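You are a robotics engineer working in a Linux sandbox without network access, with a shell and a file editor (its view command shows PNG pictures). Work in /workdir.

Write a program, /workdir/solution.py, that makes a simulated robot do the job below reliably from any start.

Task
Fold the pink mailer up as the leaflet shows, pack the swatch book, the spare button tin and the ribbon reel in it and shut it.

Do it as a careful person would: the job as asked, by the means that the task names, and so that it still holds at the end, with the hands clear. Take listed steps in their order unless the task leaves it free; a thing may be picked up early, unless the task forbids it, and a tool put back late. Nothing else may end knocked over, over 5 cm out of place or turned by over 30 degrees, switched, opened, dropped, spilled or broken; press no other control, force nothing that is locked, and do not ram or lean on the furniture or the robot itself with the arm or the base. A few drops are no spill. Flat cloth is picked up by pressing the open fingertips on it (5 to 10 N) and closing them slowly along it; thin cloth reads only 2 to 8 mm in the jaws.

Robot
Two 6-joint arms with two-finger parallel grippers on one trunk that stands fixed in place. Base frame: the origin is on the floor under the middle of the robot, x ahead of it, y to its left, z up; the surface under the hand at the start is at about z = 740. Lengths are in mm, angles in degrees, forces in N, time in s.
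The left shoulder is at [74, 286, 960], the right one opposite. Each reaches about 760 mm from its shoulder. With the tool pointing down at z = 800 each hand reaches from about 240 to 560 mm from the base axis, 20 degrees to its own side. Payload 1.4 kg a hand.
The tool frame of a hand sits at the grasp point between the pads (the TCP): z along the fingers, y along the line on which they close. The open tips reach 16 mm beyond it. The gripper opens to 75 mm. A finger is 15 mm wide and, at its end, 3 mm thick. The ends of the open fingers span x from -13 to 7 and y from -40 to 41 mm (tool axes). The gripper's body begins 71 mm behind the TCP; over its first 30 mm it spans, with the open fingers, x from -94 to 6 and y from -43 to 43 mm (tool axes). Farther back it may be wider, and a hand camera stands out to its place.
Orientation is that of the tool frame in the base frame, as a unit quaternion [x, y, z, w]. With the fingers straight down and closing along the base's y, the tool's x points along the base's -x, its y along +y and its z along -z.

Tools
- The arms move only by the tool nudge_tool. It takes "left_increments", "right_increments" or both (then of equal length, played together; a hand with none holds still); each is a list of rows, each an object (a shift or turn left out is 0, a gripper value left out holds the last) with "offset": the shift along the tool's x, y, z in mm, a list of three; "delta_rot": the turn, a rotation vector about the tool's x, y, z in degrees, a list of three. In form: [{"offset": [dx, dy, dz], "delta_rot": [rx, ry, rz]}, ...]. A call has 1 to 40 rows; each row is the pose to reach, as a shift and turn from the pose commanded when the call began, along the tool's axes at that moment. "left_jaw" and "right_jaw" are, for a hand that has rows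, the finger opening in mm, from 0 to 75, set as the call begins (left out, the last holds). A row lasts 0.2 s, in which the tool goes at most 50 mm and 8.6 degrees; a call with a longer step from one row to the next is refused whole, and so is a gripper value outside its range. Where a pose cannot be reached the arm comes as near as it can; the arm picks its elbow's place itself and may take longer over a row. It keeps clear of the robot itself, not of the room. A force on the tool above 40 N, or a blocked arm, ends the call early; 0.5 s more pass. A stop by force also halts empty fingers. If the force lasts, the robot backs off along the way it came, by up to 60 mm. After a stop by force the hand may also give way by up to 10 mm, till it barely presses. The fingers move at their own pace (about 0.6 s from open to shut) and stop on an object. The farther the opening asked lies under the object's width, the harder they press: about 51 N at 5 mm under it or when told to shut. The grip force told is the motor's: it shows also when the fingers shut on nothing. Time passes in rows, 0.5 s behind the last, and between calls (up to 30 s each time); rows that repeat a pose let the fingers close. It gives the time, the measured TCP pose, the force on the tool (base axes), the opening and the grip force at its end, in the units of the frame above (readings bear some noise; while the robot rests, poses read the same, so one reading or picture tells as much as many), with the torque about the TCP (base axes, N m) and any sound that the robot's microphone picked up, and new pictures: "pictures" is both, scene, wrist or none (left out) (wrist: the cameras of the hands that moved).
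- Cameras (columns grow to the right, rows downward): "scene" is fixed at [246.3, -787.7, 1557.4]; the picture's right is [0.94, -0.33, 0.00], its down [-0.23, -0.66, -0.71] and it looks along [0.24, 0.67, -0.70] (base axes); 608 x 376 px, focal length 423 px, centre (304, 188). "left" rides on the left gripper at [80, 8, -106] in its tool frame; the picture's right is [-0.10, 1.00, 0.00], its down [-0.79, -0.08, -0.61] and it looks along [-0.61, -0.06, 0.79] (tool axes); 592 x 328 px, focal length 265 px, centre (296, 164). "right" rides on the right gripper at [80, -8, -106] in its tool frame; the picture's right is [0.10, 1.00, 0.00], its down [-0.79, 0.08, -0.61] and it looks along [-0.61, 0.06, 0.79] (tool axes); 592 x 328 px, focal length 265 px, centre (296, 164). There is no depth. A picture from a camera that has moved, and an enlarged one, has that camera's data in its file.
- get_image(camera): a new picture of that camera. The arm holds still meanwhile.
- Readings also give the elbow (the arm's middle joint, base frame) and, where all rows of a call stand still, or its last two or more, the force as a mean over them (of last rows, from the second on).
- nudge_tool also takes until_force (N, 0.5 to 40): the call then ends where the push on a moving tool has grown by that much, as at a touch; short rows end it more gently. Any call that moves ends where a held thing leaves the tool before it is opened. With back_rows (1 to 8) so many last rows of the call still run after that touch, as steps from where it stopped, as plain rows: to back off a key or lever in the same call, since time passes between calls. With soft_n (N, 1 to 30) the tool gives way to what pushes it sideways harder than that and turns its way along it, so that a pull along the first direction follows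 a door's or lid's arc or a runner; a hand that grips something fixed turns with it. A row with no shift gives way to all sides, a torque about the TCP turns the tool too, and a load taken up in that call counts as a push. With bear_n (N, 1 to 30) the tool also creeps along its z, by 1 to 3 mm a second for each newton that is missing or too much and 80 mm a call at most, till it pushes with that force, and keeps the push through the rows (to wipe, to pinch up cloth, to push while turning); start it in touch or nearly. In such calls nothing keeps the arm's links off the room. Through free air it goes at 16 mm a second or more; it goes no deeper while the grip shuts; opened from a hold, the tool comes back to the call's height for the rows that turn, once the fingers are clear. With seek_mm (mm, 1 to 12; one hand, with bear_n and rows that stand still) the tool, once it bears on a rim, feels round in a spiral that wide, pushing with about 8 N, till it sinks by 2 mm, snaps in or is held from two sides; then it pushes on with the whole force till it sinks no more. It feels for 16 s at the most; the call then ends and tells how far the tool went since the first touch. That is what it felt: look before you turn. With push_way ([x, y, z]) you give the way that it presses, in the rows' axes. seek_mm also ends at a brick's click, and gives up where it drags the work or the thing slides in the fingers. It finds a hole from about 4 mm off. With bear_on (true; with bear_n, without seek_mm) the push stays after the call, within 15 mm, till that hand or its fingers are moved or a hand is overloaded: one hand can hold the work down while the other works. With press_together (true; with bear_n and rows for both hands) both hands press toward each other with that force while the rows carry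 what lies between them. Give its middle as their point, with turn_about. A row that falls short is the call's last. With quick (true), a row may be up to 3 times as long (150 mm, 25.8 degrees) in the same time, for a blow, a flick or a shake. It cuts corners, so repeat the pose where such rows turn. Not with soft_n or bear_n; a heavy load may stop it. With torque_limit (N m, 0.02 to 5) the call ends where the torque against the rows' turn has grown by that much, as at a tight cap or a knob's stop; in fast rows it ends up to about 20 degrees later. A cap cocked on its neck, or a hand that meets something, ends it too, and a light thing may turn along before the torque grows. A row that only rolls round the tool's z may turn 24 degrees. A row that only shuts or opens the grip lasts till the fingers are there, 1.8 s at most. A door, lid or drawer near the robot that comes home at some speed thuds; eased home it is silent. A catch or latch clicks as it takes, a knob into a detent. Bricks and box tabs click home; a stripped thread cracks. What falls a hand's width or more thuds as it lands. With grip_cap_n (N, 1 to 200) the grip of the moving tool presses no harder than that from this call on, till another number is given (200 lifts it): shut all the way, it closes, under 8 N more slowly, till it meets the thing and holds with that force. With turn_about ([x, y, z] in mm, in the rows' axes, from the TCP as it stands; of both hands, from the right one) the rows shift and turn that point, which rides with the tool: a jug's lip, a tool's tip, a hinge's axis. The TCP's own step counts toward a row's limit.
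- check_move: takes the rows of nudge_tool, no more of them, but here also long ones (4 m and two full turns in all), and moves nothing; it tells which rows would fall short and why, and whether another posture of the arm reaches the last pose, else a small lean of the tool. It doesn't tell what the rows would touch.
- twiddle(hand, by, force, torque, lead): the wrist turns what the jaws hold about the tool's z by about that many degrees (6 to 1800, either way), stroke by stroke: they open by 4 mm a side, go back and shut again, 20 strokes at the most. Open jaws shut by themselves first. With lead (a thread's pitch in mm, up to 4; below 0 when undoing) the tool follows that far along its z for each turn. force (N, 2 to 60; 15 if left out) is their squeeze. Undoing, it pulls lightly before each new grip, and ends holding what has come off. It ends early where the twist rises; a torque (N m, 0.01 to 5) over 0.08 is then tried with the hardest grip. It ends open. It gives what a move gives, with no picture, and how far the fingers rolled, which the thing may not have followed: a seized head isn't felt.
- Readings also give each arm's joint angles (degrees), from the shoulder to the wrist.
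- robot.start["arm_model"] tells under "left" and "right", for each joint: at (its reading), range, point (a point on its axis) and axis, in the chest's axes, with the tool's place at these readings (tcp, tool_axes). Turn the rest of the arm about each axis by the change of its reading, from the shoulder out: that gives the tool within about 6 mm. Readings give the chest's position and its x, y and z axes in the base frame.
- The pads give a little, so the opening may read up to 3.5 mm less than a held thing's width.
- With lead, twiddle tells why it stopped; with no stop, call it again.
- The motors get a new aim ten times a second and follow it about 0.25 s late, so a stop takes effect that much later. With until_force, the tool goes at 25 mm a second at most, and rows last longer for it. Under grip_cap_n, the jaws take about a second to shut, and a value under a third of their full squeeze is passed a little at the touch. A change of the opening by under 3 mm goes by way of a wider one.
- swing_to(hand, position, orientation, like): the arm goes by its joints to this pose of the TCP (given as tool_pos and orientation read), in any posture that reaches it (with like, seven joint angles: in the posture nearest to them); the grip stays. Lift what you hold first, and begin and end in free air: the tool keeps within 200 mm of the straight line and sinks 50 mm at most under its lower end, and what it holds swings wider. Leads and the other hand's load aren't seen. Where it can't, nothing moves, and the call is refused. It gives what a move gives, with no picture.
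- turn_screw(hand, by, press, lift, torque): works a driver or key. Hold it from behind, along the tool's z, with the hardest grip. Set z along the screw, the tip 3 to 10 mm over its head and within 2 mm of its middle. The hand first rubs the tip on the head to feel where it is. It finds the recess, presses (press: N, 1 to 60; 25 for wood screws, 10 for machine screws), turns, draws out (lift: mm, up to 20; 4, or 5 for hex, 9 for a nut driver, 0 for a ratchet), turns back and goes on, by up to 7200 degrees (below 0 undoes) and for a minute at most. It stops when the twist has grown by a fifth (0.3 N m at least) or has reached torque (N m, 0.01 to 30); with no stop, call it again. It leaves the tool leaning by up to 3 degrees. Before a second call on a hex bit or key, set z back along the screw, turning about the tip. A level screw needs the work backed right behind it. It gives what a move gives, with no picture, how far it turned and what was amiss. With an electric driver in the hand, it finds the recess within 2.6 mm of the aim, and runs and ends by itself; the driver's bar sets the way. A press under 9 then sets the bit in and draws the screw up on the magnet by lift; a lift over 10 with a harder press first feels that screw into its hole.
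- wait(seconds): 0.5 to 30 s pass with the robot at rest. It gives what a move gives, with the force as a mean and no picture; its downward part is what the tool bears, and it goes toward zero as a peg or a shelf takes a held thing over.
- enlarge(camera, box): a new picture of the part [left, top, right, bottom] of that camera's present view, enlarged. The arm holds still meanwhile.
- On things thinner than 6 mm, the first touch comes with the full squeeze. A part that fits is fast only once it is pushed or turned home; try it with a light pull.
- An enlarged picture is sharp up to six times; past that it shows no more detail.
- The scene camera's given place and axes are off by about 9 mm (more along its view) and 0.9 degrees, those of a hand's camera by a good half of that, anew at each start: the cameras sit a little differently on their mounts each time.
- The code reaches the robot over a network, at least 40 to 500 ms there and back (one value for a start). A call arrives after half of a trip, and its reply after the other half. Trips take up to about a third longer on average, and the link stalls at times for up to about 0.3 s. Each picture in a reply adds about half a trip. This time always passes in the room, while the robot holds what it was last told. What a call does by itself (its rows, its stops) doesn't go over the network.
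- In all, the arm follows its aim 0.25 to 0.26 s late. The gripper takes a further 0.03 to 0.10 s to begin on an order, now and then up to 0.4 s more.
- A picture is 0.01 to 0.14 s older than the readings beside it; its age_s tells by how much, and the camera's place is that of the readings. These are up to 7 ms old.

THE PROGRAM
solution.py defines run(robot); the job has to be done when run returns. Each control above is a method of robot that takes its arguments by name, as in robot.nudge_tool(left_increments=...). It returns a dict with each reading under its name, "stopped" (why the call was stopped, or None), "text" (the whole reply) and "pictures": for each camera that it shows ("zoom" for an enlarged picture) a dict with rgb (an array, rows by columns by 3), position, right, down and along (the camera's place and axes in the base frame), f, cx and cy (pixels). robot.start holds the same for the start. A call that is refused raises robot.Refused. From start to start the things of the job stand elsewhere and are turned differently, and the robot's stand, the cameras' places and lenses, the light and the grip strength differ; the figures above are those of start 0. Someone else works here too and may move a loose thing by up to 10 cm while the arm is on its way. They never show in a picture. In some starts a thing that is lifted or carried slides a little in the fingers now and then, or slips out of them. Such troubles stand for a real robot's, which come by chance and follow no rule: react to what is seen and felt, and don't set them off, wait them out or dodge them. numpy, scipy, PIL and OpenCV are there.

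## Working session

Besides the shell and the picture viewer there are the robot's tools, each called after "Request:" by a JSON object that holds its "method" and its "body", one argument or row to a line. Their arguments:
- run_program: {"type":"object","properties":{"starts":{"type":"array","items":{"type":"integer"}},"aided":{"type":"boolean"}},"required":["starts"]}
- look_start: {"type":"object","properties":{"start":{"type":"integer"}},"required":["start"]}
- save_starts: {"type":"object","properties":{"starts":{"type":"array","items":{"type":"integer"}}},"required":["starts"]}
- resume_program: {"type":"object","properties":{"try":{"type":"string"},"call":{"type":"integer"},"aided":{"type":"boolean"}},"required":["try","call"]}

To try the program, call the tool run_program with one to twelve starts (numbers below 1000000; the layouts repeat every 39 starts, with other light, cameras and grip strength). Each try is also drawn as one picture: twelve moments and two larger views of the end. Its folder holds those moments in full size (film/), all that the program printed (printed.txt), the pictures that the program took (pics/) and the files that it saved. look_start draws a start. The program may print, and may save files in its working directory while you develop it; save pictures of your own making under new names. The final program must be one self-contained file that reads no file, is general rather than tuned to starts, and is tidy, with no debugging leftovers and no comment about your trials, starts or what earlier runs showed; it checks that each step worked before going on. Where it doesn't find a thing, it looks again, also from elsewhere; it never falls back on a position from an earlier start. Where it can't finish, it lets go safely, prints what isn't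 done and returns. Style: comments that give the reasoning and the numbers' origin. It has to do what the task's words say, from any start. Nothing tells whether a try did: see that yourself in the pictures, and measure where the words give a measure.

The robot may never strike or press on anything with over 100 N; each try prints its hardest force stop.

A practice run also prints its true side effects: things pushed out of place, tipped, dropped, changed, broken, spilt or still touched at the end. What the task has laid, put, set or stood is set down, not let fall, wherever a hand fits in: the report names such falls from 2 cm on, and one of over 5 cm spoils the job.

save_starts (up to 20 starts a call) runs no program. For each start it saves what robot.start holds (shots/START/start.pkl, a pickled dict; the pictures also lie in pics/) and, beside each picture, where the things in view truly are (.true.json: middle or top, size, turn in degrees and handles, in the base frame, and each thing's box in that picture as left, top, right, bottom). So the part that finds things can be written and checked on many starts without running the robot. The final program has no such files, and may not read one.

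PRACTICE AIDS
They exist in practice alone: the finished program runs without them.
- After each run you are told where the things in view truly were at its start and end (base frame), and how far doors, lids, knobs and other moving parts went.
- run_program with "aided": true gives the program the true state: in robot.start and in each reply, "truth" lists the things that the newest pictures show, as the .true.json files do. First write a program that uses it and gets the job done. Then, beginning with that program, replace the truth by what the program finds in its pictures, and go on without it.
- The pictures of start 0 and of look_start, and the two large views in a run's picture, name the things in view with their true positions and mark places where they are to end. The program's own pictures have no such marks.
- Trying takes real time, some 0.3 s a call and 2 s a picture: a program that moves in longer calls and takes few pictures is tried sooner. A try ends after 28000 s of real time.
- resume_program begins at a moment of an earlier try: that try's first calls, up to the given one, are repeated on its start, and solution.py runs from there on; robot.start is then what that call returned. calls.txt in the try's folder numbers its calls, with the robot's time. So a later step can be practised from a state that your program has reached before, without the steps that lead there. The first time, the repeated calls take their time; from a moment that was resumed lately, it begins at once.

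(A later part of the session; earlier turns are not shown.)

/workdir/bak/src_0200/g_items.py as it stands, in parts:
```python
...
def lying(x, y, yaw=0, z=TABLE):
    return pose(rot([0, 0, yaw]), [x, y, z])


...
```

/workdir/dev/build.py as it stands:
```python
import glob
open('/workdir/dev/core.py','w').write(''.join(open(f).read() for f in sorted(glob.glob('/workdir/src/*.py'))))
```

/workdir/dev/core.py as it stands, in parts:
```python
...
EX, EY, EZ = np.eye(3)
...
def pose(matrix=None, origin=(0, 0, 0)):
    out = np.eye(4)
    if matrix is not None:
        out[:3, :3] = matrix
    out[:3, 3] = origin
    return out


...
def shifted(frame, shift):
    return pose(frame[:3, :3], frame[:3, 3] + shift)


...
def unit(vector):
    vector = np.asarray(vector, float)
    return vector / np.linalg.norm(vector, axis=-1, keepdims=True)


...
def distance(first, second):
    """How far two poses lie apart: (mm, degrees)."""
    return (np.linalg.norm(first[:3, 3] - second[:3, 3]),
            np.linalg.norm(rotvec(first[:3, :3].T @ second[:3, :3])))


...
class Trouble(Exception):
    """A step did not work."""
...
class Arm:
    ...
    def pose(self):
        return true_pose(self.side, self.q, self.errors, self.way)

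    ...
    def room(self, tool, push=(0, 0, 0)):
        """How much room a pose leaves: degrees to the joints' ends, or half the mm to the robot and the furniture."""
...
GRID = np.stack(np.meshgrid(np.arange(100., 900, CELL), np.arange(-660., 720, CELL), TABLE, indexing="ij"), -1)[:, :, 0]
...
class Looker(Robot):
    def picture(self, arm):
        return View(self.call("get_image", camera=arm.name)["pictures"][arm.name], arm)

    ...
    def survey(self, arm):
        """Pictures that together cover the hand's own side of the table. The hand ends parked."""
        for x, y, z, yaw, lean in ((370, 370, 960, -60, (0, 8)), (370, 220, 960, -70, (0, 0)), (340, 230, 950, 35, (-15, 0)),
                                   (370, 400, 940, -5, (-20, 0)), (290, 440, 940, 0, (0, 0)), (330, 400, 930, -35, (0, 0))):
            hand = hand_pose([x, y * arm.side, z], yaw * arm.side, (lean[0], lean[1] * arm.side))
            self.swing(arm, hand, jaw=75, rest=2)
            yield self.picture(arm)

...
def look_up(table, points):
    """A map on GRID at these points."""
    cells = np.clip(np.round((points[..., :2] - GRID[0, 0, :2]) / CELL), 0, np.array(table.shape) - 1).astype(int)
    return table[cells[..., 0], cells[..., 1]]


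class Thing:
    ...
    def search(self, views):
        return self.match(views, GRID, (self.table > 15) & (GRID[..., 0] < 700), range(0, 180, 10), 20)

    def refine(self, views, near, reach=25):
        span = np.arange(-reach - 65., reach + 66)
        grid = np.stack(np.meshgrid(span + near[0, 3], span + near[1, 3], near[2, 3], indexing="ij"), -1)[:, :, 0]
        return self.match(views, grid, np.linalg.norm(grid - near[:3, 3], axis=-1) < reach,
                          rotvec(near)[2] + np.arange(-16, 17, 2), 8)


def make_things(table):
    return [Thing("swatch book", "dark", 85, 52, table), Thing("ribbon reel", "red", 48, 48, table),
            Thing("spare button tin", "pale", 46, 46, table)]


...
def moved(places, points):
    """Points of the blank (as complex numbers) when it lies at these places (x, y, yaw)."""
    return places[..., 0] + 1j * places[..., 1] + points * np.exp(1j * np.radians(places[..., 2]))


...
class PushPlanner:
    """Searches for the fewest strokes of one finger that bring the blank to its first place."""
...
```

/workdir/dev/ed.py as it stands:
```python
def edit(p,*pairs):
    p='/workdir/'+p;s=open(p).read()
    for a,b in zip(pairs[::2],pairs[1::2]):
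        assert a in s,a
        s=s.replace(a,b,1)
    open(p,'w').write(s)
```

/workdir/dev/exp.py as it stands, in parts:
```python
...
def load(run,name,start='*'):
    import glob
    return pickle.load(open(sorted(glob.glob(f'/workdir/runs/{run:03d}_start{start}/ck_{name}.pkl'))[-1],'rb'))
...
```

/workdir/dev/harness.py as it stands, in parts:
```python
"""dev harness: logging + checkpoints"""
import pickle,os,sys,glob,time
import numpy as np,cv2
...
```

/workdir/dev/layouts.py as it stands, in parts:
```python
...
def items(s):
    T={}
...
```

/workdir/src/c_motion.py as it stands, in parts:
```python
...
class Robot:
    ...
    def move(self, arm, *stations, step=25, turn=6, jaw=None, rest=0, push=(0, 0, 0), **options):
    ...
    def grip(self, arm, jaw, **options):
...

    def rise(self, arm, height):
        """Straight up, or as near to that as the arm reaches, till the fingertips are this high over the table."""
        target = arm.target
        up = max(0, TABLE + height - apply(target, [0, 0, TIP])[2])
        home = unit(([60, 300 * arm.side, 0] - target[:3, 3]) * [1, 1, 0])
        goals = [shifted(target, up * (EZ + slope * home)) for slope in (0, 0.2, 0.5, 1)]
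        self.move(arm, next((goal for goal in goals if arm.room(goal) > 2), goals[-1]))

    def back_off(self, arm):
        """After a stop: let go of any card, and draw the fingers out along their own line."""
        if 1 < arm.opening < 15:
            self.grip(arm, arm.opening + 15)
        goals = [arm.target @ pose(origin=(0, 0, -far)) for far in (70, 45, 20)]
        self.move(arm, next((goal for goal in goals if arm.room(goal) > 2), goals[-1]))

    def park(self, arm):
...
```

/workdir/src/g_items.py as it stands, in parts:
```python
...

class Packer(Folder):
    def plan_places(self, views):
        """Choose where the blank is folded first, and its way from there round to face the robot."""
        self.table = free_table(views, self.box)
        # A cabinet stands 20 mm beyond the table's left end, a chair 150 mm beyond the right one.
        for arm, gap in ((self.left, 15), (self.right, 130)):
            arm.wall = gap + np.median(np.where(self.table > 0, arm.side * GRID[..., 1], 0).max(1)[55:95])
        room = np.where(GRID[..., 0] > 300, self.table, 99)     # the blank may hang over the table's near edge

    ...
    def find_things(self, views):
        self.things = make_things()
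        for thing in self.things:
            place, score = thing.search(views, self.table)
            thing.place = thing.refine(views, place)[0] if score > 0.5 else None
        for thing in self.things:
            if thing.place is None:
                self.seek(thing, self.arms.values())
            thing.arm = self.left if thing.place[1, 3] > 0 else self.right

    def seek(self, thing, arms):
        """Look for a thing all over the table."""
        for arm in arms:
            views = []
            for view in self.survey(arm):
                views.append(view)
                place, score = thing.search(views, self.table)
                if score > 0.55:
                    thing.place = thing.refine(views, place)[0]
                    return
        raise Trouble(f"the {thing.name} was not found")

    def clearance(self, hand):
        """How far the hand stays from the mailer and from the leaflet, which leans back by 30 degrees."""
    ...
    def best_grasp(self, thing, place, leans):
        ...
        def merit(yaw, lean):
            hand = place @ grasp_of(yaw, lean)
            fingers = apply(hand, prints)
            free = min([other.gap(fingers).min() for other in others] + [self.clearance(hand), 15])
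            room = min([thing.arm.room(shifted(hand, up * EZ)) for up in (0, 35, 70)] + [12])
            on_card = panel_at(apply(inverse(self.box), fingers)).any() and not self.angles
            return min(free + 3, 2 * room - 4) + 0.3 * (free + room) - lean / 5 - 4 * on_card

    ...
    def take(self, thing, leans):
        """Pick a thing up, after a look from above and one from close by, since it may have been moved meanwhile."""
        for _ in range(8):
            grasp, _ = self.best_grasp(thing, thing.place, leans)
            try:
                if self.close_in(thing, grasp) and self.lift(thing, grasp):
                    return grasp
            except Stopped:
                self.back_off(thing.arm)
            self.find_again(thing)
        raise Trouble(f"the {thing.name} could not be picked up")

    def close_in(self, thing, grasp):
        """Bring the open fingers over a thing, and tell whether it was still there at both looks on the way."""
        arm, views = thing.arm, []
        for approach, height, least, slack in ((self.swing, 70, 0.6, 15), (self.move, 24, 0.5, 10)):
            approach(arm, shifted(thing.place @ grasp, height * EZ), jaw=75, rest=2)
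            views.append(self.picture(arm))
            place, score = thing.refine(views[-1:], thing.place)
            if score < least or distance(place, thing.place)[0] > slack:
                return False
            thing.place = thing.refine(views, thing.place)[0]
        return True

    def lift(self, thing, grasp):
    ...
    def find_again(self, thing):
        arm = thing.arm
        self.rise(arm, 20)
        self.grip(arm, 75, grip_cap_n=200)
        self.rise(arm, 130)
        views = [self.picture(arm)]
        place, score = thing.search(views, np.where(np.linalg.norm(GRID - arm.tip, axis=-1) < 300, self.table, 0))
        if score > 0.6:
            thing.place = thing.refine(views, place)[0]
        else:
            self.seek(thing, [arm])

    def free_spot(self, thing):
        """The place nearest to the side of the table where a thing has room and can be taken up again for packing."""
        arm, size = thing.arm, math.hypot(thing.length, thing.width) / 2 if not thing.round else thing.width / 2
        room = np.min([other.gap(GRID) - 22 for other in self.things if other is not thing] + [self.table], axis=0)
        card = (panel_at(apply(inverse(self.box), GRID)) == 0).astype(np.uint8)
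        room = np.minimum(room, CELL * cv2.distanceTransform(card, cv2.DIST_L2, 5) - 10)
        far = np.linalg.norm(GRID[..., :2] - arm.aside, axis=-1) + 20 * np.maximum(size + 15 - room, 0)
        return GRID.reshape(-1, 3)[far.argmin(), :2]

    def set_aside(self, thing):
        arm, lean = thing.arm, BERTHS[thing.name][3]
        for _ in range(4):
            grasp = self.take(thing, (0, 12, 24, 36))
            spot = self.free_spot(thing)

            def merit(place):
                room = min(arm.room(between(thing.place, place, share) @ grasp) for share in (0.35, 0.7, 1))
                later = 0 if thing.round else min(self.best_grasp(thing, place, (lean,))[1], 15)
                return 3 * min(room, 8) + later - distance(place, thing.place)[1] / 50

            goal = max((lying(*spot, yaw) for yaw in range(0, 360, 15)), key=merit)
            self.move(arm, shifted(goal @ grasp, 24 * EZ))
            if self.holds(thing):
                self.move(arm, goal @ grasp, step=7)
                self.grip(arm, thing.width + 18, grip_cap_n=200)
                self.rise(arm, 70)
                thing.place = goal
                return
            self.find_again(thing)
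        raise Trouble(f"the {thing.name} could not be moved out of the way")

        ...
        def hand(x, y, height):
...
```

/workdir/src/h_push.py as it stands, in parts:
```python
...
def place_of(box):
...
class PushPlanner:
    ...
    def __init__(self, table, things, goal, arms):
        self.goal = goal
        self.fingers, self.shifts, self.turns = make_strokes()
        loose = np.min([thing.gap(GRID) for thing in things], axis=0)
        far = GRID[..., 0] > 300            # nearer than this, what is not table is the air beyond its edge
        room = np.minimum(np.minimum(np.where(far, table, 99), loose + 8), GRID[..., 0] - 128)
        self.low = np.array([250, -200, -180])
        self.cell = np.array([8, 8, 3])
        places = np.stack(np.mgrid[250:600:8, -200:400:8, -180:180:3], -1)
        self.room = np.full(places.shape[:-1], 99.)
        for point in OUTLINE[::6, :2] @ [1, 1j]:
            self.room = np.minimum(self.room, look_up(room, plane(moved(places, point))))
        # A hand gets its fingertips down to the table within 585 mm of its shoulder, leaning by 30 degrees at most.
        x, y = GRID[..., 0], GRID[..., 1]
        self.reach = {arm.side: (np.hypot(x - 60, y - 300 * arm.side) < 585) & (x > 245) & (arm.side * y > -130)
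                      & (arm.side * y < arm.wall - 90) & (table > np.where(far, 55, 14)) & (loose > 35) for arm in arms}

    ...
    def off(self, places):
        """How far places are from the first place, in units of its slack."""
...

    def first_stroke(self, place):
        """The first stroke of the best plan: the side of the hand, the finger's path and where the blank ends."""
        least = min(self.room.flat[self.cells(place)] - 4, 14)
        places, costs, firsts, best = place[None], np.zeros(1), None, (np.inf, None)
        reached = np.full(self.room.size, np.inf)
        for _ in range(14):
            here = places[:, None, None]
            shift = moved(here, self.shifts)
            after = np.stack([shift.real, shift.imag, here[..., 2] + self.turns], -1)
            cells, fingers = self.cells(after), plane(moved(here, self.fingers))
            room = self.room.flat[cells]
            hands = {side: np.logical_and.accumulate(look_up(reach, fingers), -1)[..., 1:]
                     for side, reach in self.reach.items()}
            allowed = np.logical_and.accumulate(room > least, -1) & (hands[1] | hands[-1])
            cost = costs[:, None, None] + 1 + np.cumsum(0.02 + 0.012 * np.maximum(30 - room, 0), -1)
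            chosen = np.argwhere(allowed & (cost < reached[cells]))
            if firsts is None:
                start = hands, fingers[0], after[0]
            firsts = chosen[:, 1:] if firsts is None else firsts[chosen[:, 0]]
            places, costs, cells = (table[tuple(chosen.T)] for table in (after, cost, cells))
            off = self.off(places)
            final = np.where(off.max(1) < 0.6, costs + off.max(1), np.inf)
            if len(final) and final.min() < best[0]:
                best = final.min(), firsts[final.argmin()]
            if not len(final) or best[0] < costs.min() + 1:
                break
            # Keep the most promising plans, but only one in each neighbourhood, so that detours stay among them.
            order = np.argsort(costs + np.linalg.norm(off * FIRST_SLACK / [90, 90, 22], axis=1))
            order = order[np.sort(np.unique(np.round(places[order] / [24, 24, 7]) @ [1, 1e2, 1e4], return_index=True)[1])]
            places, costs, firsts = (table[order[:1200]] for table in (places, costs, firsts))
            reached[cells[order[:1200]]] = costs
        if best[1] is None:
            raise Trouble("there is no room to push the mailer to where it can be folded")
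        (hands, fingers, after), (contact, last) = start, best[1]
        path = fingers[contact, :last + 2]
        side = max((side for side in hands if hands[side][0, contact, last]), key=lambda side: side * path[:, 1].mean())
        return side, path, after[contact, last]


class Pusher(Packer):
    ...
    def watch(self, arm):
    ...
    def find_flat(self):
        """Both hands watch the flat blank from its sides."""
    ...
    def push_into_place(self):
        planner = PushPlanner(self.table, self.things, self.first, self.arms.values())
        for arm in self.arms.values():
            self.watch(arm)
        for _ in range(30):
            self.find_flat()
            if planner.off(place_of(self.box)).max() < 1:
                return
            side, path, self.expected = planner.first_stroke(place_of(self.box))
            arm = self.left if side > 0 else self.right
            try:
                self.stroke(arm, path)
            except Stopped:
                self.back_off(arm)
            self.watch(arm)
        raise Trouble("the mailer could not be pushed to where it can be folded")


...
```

```bash
cd /workdir/dev; python3 - <<'E'
from ed import edit
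edit('src/g_items.py','''        self.things = make_things()
        for thing in self.things:
            place, score = thing.search(views, self.table)
            thing.place = thing.refine(views, place)[0] if score > 0.5 else None
''','''        self.things = make_things(self.table)
        for thing in self.things:
            place, score = thing.search(views)
            thing.place = thing.refine(views, place)[0] if score > 0.45 else None
''','''        for arm in arms:
            views = []
            for view in self.survey(arm):
                views.append(view)
                place, score = thing.search(views, self.table)
                if score > 0.55:
                    thing.place = thing.refine(views, place)[0]
                    return
        raise Trouble(f"the {thing.name} was not found")
''','''        views = []
        for view in (view for arm in arms for view in self.survey(arm)):
            views.append(view)
            place, score = thing.search(views)
            if score > 0.62:
                break
        if score < 0.42:
            raise Trouble(f"the {thing.name} was not found")
        thing.place = thing.refine(views, place)[0]
''','''            room = min([thing.arm.room(shifted(hand, up * EZ)) for up in (0, 35, 70)] + [12])
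''','''            room = min([thing.arm.room(above(hand, up)) for up in (0, 35, 70)] + [12])
''','''class Packer(Folder):''','''def above(hand, height):
    """A leaning hand draws back as it rises, or the thing under it would leave its camera's picture."""
    way = EZ - hand[:3, 2]
    return shifted(hand, height * way / way[2])


class Packer(Folder):''','''            try:
                if self.close_in(thing, grasp) and self.lift(thing, grasp):
                    return grasp
            except Stopped:
                self.back_off(thing.arm)
            self.find_again(thing)
''','''            with contextlib.suppress(Stopped):
                score, shift = self.close_in(thing, grasp)
                if score > 0.55 and shift > 12:
                    self.rise(thing.arm, 70)
                    continue
                if score > 0.55 and self.lift(thing, grasp):
                    return grasp
            self.find_again(thing)
''','''        """Bring the open fingers over a thing, and tell whether it was still there at both looks on the way."""
        arm, views = thing.arm, []
        for approach, height, least, slack in ((self.swing, 70, 0.6, 15), (self.move, 24, 0.5, 10)):
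            approach(arm, shifted(thing.place @ grasp, height * EZ), jaw=75, rest=2)
            views.append(self.picture(arm))
            place, score = thing.refine(views[-1:], thing.place)
            if score < least or distance(place, thing.place)[0] > slack:
                return False
            thing.place = thing.refine(views, thing.place)[0]
        return True
''','''        """Bring the open fingers over a thing. Tells how well it was seen, and how far from where it was expected."""
        arm, views = thing.arm, []
        for approach, height in ((self.swing, 70), (self.move, 24)):
            approach(arm, above(thing.place @ grasp, height), jaw=75, rest=2)
            views.append(self.picture(arm))
            place, score = thing.refine(views[-1:], thing.place)
            shift = distance(place, thing.place)[0]
            if score < 0.55 or shift > 12:
                thing.place = place
                break
            thing.place = thing.refine(views, thing.place)[0]
        return score, shift
''','''        arm = thing.arm
        self.rise(arm, 20)
        self.grip(arm, 75, grip_cap_n=200)
        self.rise(arm, 130)
        views = [self.picture(arm)]
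        place, score = thing.search(views, np.where(np.linalg.norm(GRID - arm.tip, axis=-1) < 300, self.table, 0))
        if score > 0.6:
            thing.place = thing.refine(views, place)[0]
        else:
            self.seek(thing, [arm])
''','''        arm = thing.arm
        self.rise(arm, 20)
        self.grip(arm, 75, grip_cap_n=200)
        self.rise(arm, 130)
        self.seek(thing, [arm])
''','''        far = np.linalg.norm(GRID[..., :2] - arm.aside, axis=-1) + 20 * np.maximum(size + 15 - room, 0)
''','''        far = np.linalg.norm(GRID[..., :2] - arm.aside, axis=-1) + 20 * np.maximum(size + 15 - room, 0)
        far += np.maximum(290 - GRID[..., 0], 0)        # nearer than this the hand is cramped by its own shoulder
''','''                thing.place = goal
''','''                thing.place = lying(*spot) if thing.round else goal
''')
edit('src/c_motion.py','''        goals = [shifted(target, up * (EZ + slope * home)) for slope in (0, 0.2, 0.5, 1)]
        self.move(arm, next((goal for goal in goals if arm.room(goal) > 2), goals[-1]))
''','''        self.retreat(arm, [shifted(target, up * (EZ + slope * home)) for slope in (0, 0.2, -0.2, 0.5, -0.5, 1)])
''','''        goals = [arm.target @ pose(origin=(0, 0, -far)) for far in (70, 45, 20)]
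        self.move(arm, next((goal for goal in goals if arm.room(goal) > 2), goals[-1]))
''','''        self.retreat(arm, [arm.target @ pose(origin=(0, 0, -far)) for far in (70, 45, 20)])
''','''    def rise(self, arm, height):''','''    def retreat(self, arm, goals):
        """Go to the first of these poses that leaves room enough, or as far toward it as the robot allows."""
        with contextlib.suppress(Stopped):
            self.move(arm, max(goals, key=lambda goal: min(arm.room(goal), 2)))

    def rise(self, arm, height):''')
edit('src/h_push.py','''    def first_stroke(self, place):
        """The first stroke of the best plan: the side of the hand, the finger's path and where the blank ends."""
''','''    def first_stroke(self, place, shunned):
        """The best plan's first stroke, at none of the shunned contacts: the contact, the hand and the finger's path."""
''','''            hands = {side: np.logical_and.accumulate(look_up(reach, fingers), -1)[..., 1:]
                     for side, reach in self.reach.items()}
            allowed = np.logical_and.accumulate(room > least, -1) & (hands[1] | hands[-1])
            cost = costs[:, None, None] + 1 + np.cumsum(0.02 + 0.012 * np.maximum(30 - room, 0), -1)
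            chosen = np.argwhere(allowed & (cost < reached[cells]))
            if firsts is None:
                start = hands, fingers[0], after[0]
''','''            hands = np.array([self.effort(arm, fingers) for arm in self.reach])
            cost = costs[:, None, None] + hands.min(0) + np.cumsum(0.02 + 0.012 * np.maximum(30 - room, 0), -1)
            if firsts is None:
                start, cost[0, shunned] = (hands[:, 0], fingers[0]), np.inf
            chosen = np.argwhere(np.logical_and.accumulate(room > least, -1) & (cost < reached[cells]))
''','''        (hands, fingers, after), (contact, last) = start, best[1]
        path = fingers[contact, :last + 2]
        side = max((side for side in hands if hands[side][0, contact, last]), key=lambda side: side * path[:, 1].mean())
        return side, path, after[contact, last]
''','''        (hands, fingers), (contact, last) = start, best[1]
        return contact, list(self.reach)[hands[:, contact, last].argmin()], fingers[contact, :last + 2]
''','''        self.reach = {arm.side: (''','''        self.reach = {arm: (''','''    def first_stroke(''','''    def effort(self, arm, paths):
        """What a stroke up to each point of these paths costs this hand: about 1, or inf if it is out of reach.

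        A finger that is pushed straight away from its shoulder may dig into the table, so that costs more.
        """
        outward = (unit(paths[..., :1, :2] - [60, 300 * arm.side]) * unit(paths[..., 1:2, :2] - paths[..., :1, :2])).sum(-1)
        cost = 1 + 5 * np.maximum(outward - 0.6, 0) - arm.side * paths[..., :1, 1] / 1e4
        return np.where(np.logical_and.accumulate(look_up(self.reach[arm], paths), -1)[..., 1:], cost, np.inf)

    def first_stroke(''','''        for _ in range(30):
            self.find_flat()
            if planner.off(place_of(self.box)).max() < 1:
                return
            side, path, self.expected = planner.first_stroke(place_of(self.box))
            arm = self.left if side > 0 else self.right
            try:
''','''        self.find_flat()
        shunned = []
        for _ in range(30):
            before = self.box
            if planner.off(place_of(before)).max() < 1:
                return
            contact, arm, path = planner.first_stroke(place_of(before), shunned)
            try:
''','''            self.watch(arm)
        raise''','''            self.watch(arm)
            self.find_flat()
            shunned = shunned + [contact] if sum(distance(before, self.box)) < 5 else []
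        raise''')
E
python3 build.py; cat t4.py | head -30; ls *.py
```

```text
from exp import *
import glob
for d in sorted(glob.glob('/workdir/runs/068_*')):
    B=pickle.load(open(d+'/ck_start.pkl','rb'))[1]
    room=np.where(GRID[...,0]>300,B.table,99)
    def cl(p,pts=OUTLINE): return look_up(room,apply(box_pose(*p),pts)).min()
    ys=range(60,261,20)
    print(d[-7:],'wall',B.left.wall,'first',*[f'{y}:{cl((409,y,-8)):.0f}' for y in ys])
    low=OUTLINE[np.abs(OUTLINE[:,1])<60]
    print('      slide',*[f'{y}:'+'/'.join(f'{cl(p,low):.0f}' for p in[(405,y-20,-25),(395,y-10,-35),(384,y,-45),(372,y-5,-65),(374,y-86,-82)]) for y in (140,170,200,230,260)])
build.py
cal1.py
cal2.py
core.py
dry.py
ed.py
err.py
exp.py
expcal.py
fric.py
geom.py
gn.py
harness.py
layouts.py
lib0.py
lk.py
lt.py
model0.py
mont.py
over.py
pk.py
plan.py
rect.py
rect2.py
sheet.py
show.py
t1.py
t10.py
t11.py
t2.py
t3.py
t4.py
t5.py
t6.py
t7.py
t8.py
t9.py
tipfit.py
tips.py
tmpl.py
truebox.py
tx.py
viz.py
```

```bash
cd /workdir/dev; cat > t12.py <<'E'
from exp import *
import glob,time,multiprocessing as mp
def one(d):
    try: B=pickle.load(open(d+'/ck_start.pkl','rb'))[1]
    except Exception: return ''
    first=getattr(B,'first',np.array([409,114,-8.]));t=time.time();P=PushPlanner(B.table,B.things,first,B.arms.values());p=place_of(B.box);out=[]
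    try:
      for k in range(14):
        if P.off(p).max()<1: break
        c,arm,path=P.first_stroke(p,[]);last=len(path)-2;s=moved(p,P.shifts[c,last]);p=np.array([s.real,s.imag,p[2]+P.turns[c,last]])
        out.append(f"{arm.name[0]}{unit(path[0,:2]-[60,300*arm.side])@unit(path[1,:2]-path[0,:2]):.1f}")
    except Trouble as e: out.append(str(e))
    return f'{d[-11:]} {place_of(B.box)} {time.time()-t:.0f}s '+' '.join(out)
with mp.Pool(2) as p: print('\n'.join(p.map(one,sorted(glob.glob('../runs/072_*')+glob.glob('../runs/068_*')),1)))
E
python3 t12.py
```

```text
068_start11 [419.2  40.8 -71. ] 2s l-0.9 r0.5 l-0.5
068_start16 [391.9 106.7 -14.3] 2s l-0.3
068_start18 [331.1 -59.4 -53.4] 2s r0.7 l-0.4 l-0.5
/068_start2 [346.7 117.4 -78.1] 2s l0.5 l-0.1 l-0.8
068_start22 [469.4 118.3 -67.1] 2s r-0.1 l-1.0 l-0.4 l-0.9
068_start25 [449.3 124.8 165.6] 4s r-0.9 l0.6 r-0.2 l0.6 r-0.5
068_start26 [ 416.8   21.2 -100.4] 3s r0.6 l-0.4 l-1.0 l-0.4
/068_start3 [362.7 -71.  -28.3] 3s r0.1 r0.3 l-0.2
068_start32 [463.8 209.4 -12. ] 4s there is no room to push the mailer to where it can be folded
068_start36 [400.9  65.9 -89. ] 3s r0.5 l0.3 l-0.9 l-0.8
/068_start7 [513.4  88.6   8.9] 2s r0.1 l-0.4 l-0.6
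/068_start9 [ 272.9    7.3 -100.2] 2s r0.7 l0.1 l0.3 l-0.8
/072_start1 [353.3 -20.5 -91.5] 3s r0.4 l0.1 l-0.5 l-0.6
072_start12 [401.8  91.3 -60.6] 2s l-0.8 l-0.4 l-0.2
072_start14 [ 385.1   17.1 -103.6] 3s r0.6 l-0.5 l-0.9 l-0.6
072_start17 [443.9 127.8 -78.1] 2s l-1.0 l-0.4
072_start19 [442.4 154.8 -50.7] 3s r-0.4 l-0.9 l-0.1 l-0.7
072_start21 [ 399.3   71.6 -114.5] 3s l-0.4 l-1.0 l-0.1 l-0.7
072_start28 [412.4 -66.5 -77.9] 2s r0.1 l-0.1 l-0.5 l-0.7
072_start32 [463.8 209.5 -12. ] 2s l-0.8 l-0.0
072_start35 [359.7 124.3 -71.8] 2s l0.0 l-0.5 l-0.9
072_start38 [ 377.4   91.1 -160. ] 4s l0.3 l-0.7 l-0.1 l0.5 l-0.7 l-0.9
/072_start5 [456.2  94.7 -10.7] 2s r0.3 l-1.0
/072_start8 [449.8 204.8  -9.4] 2s l-0.4 l-0.9
```

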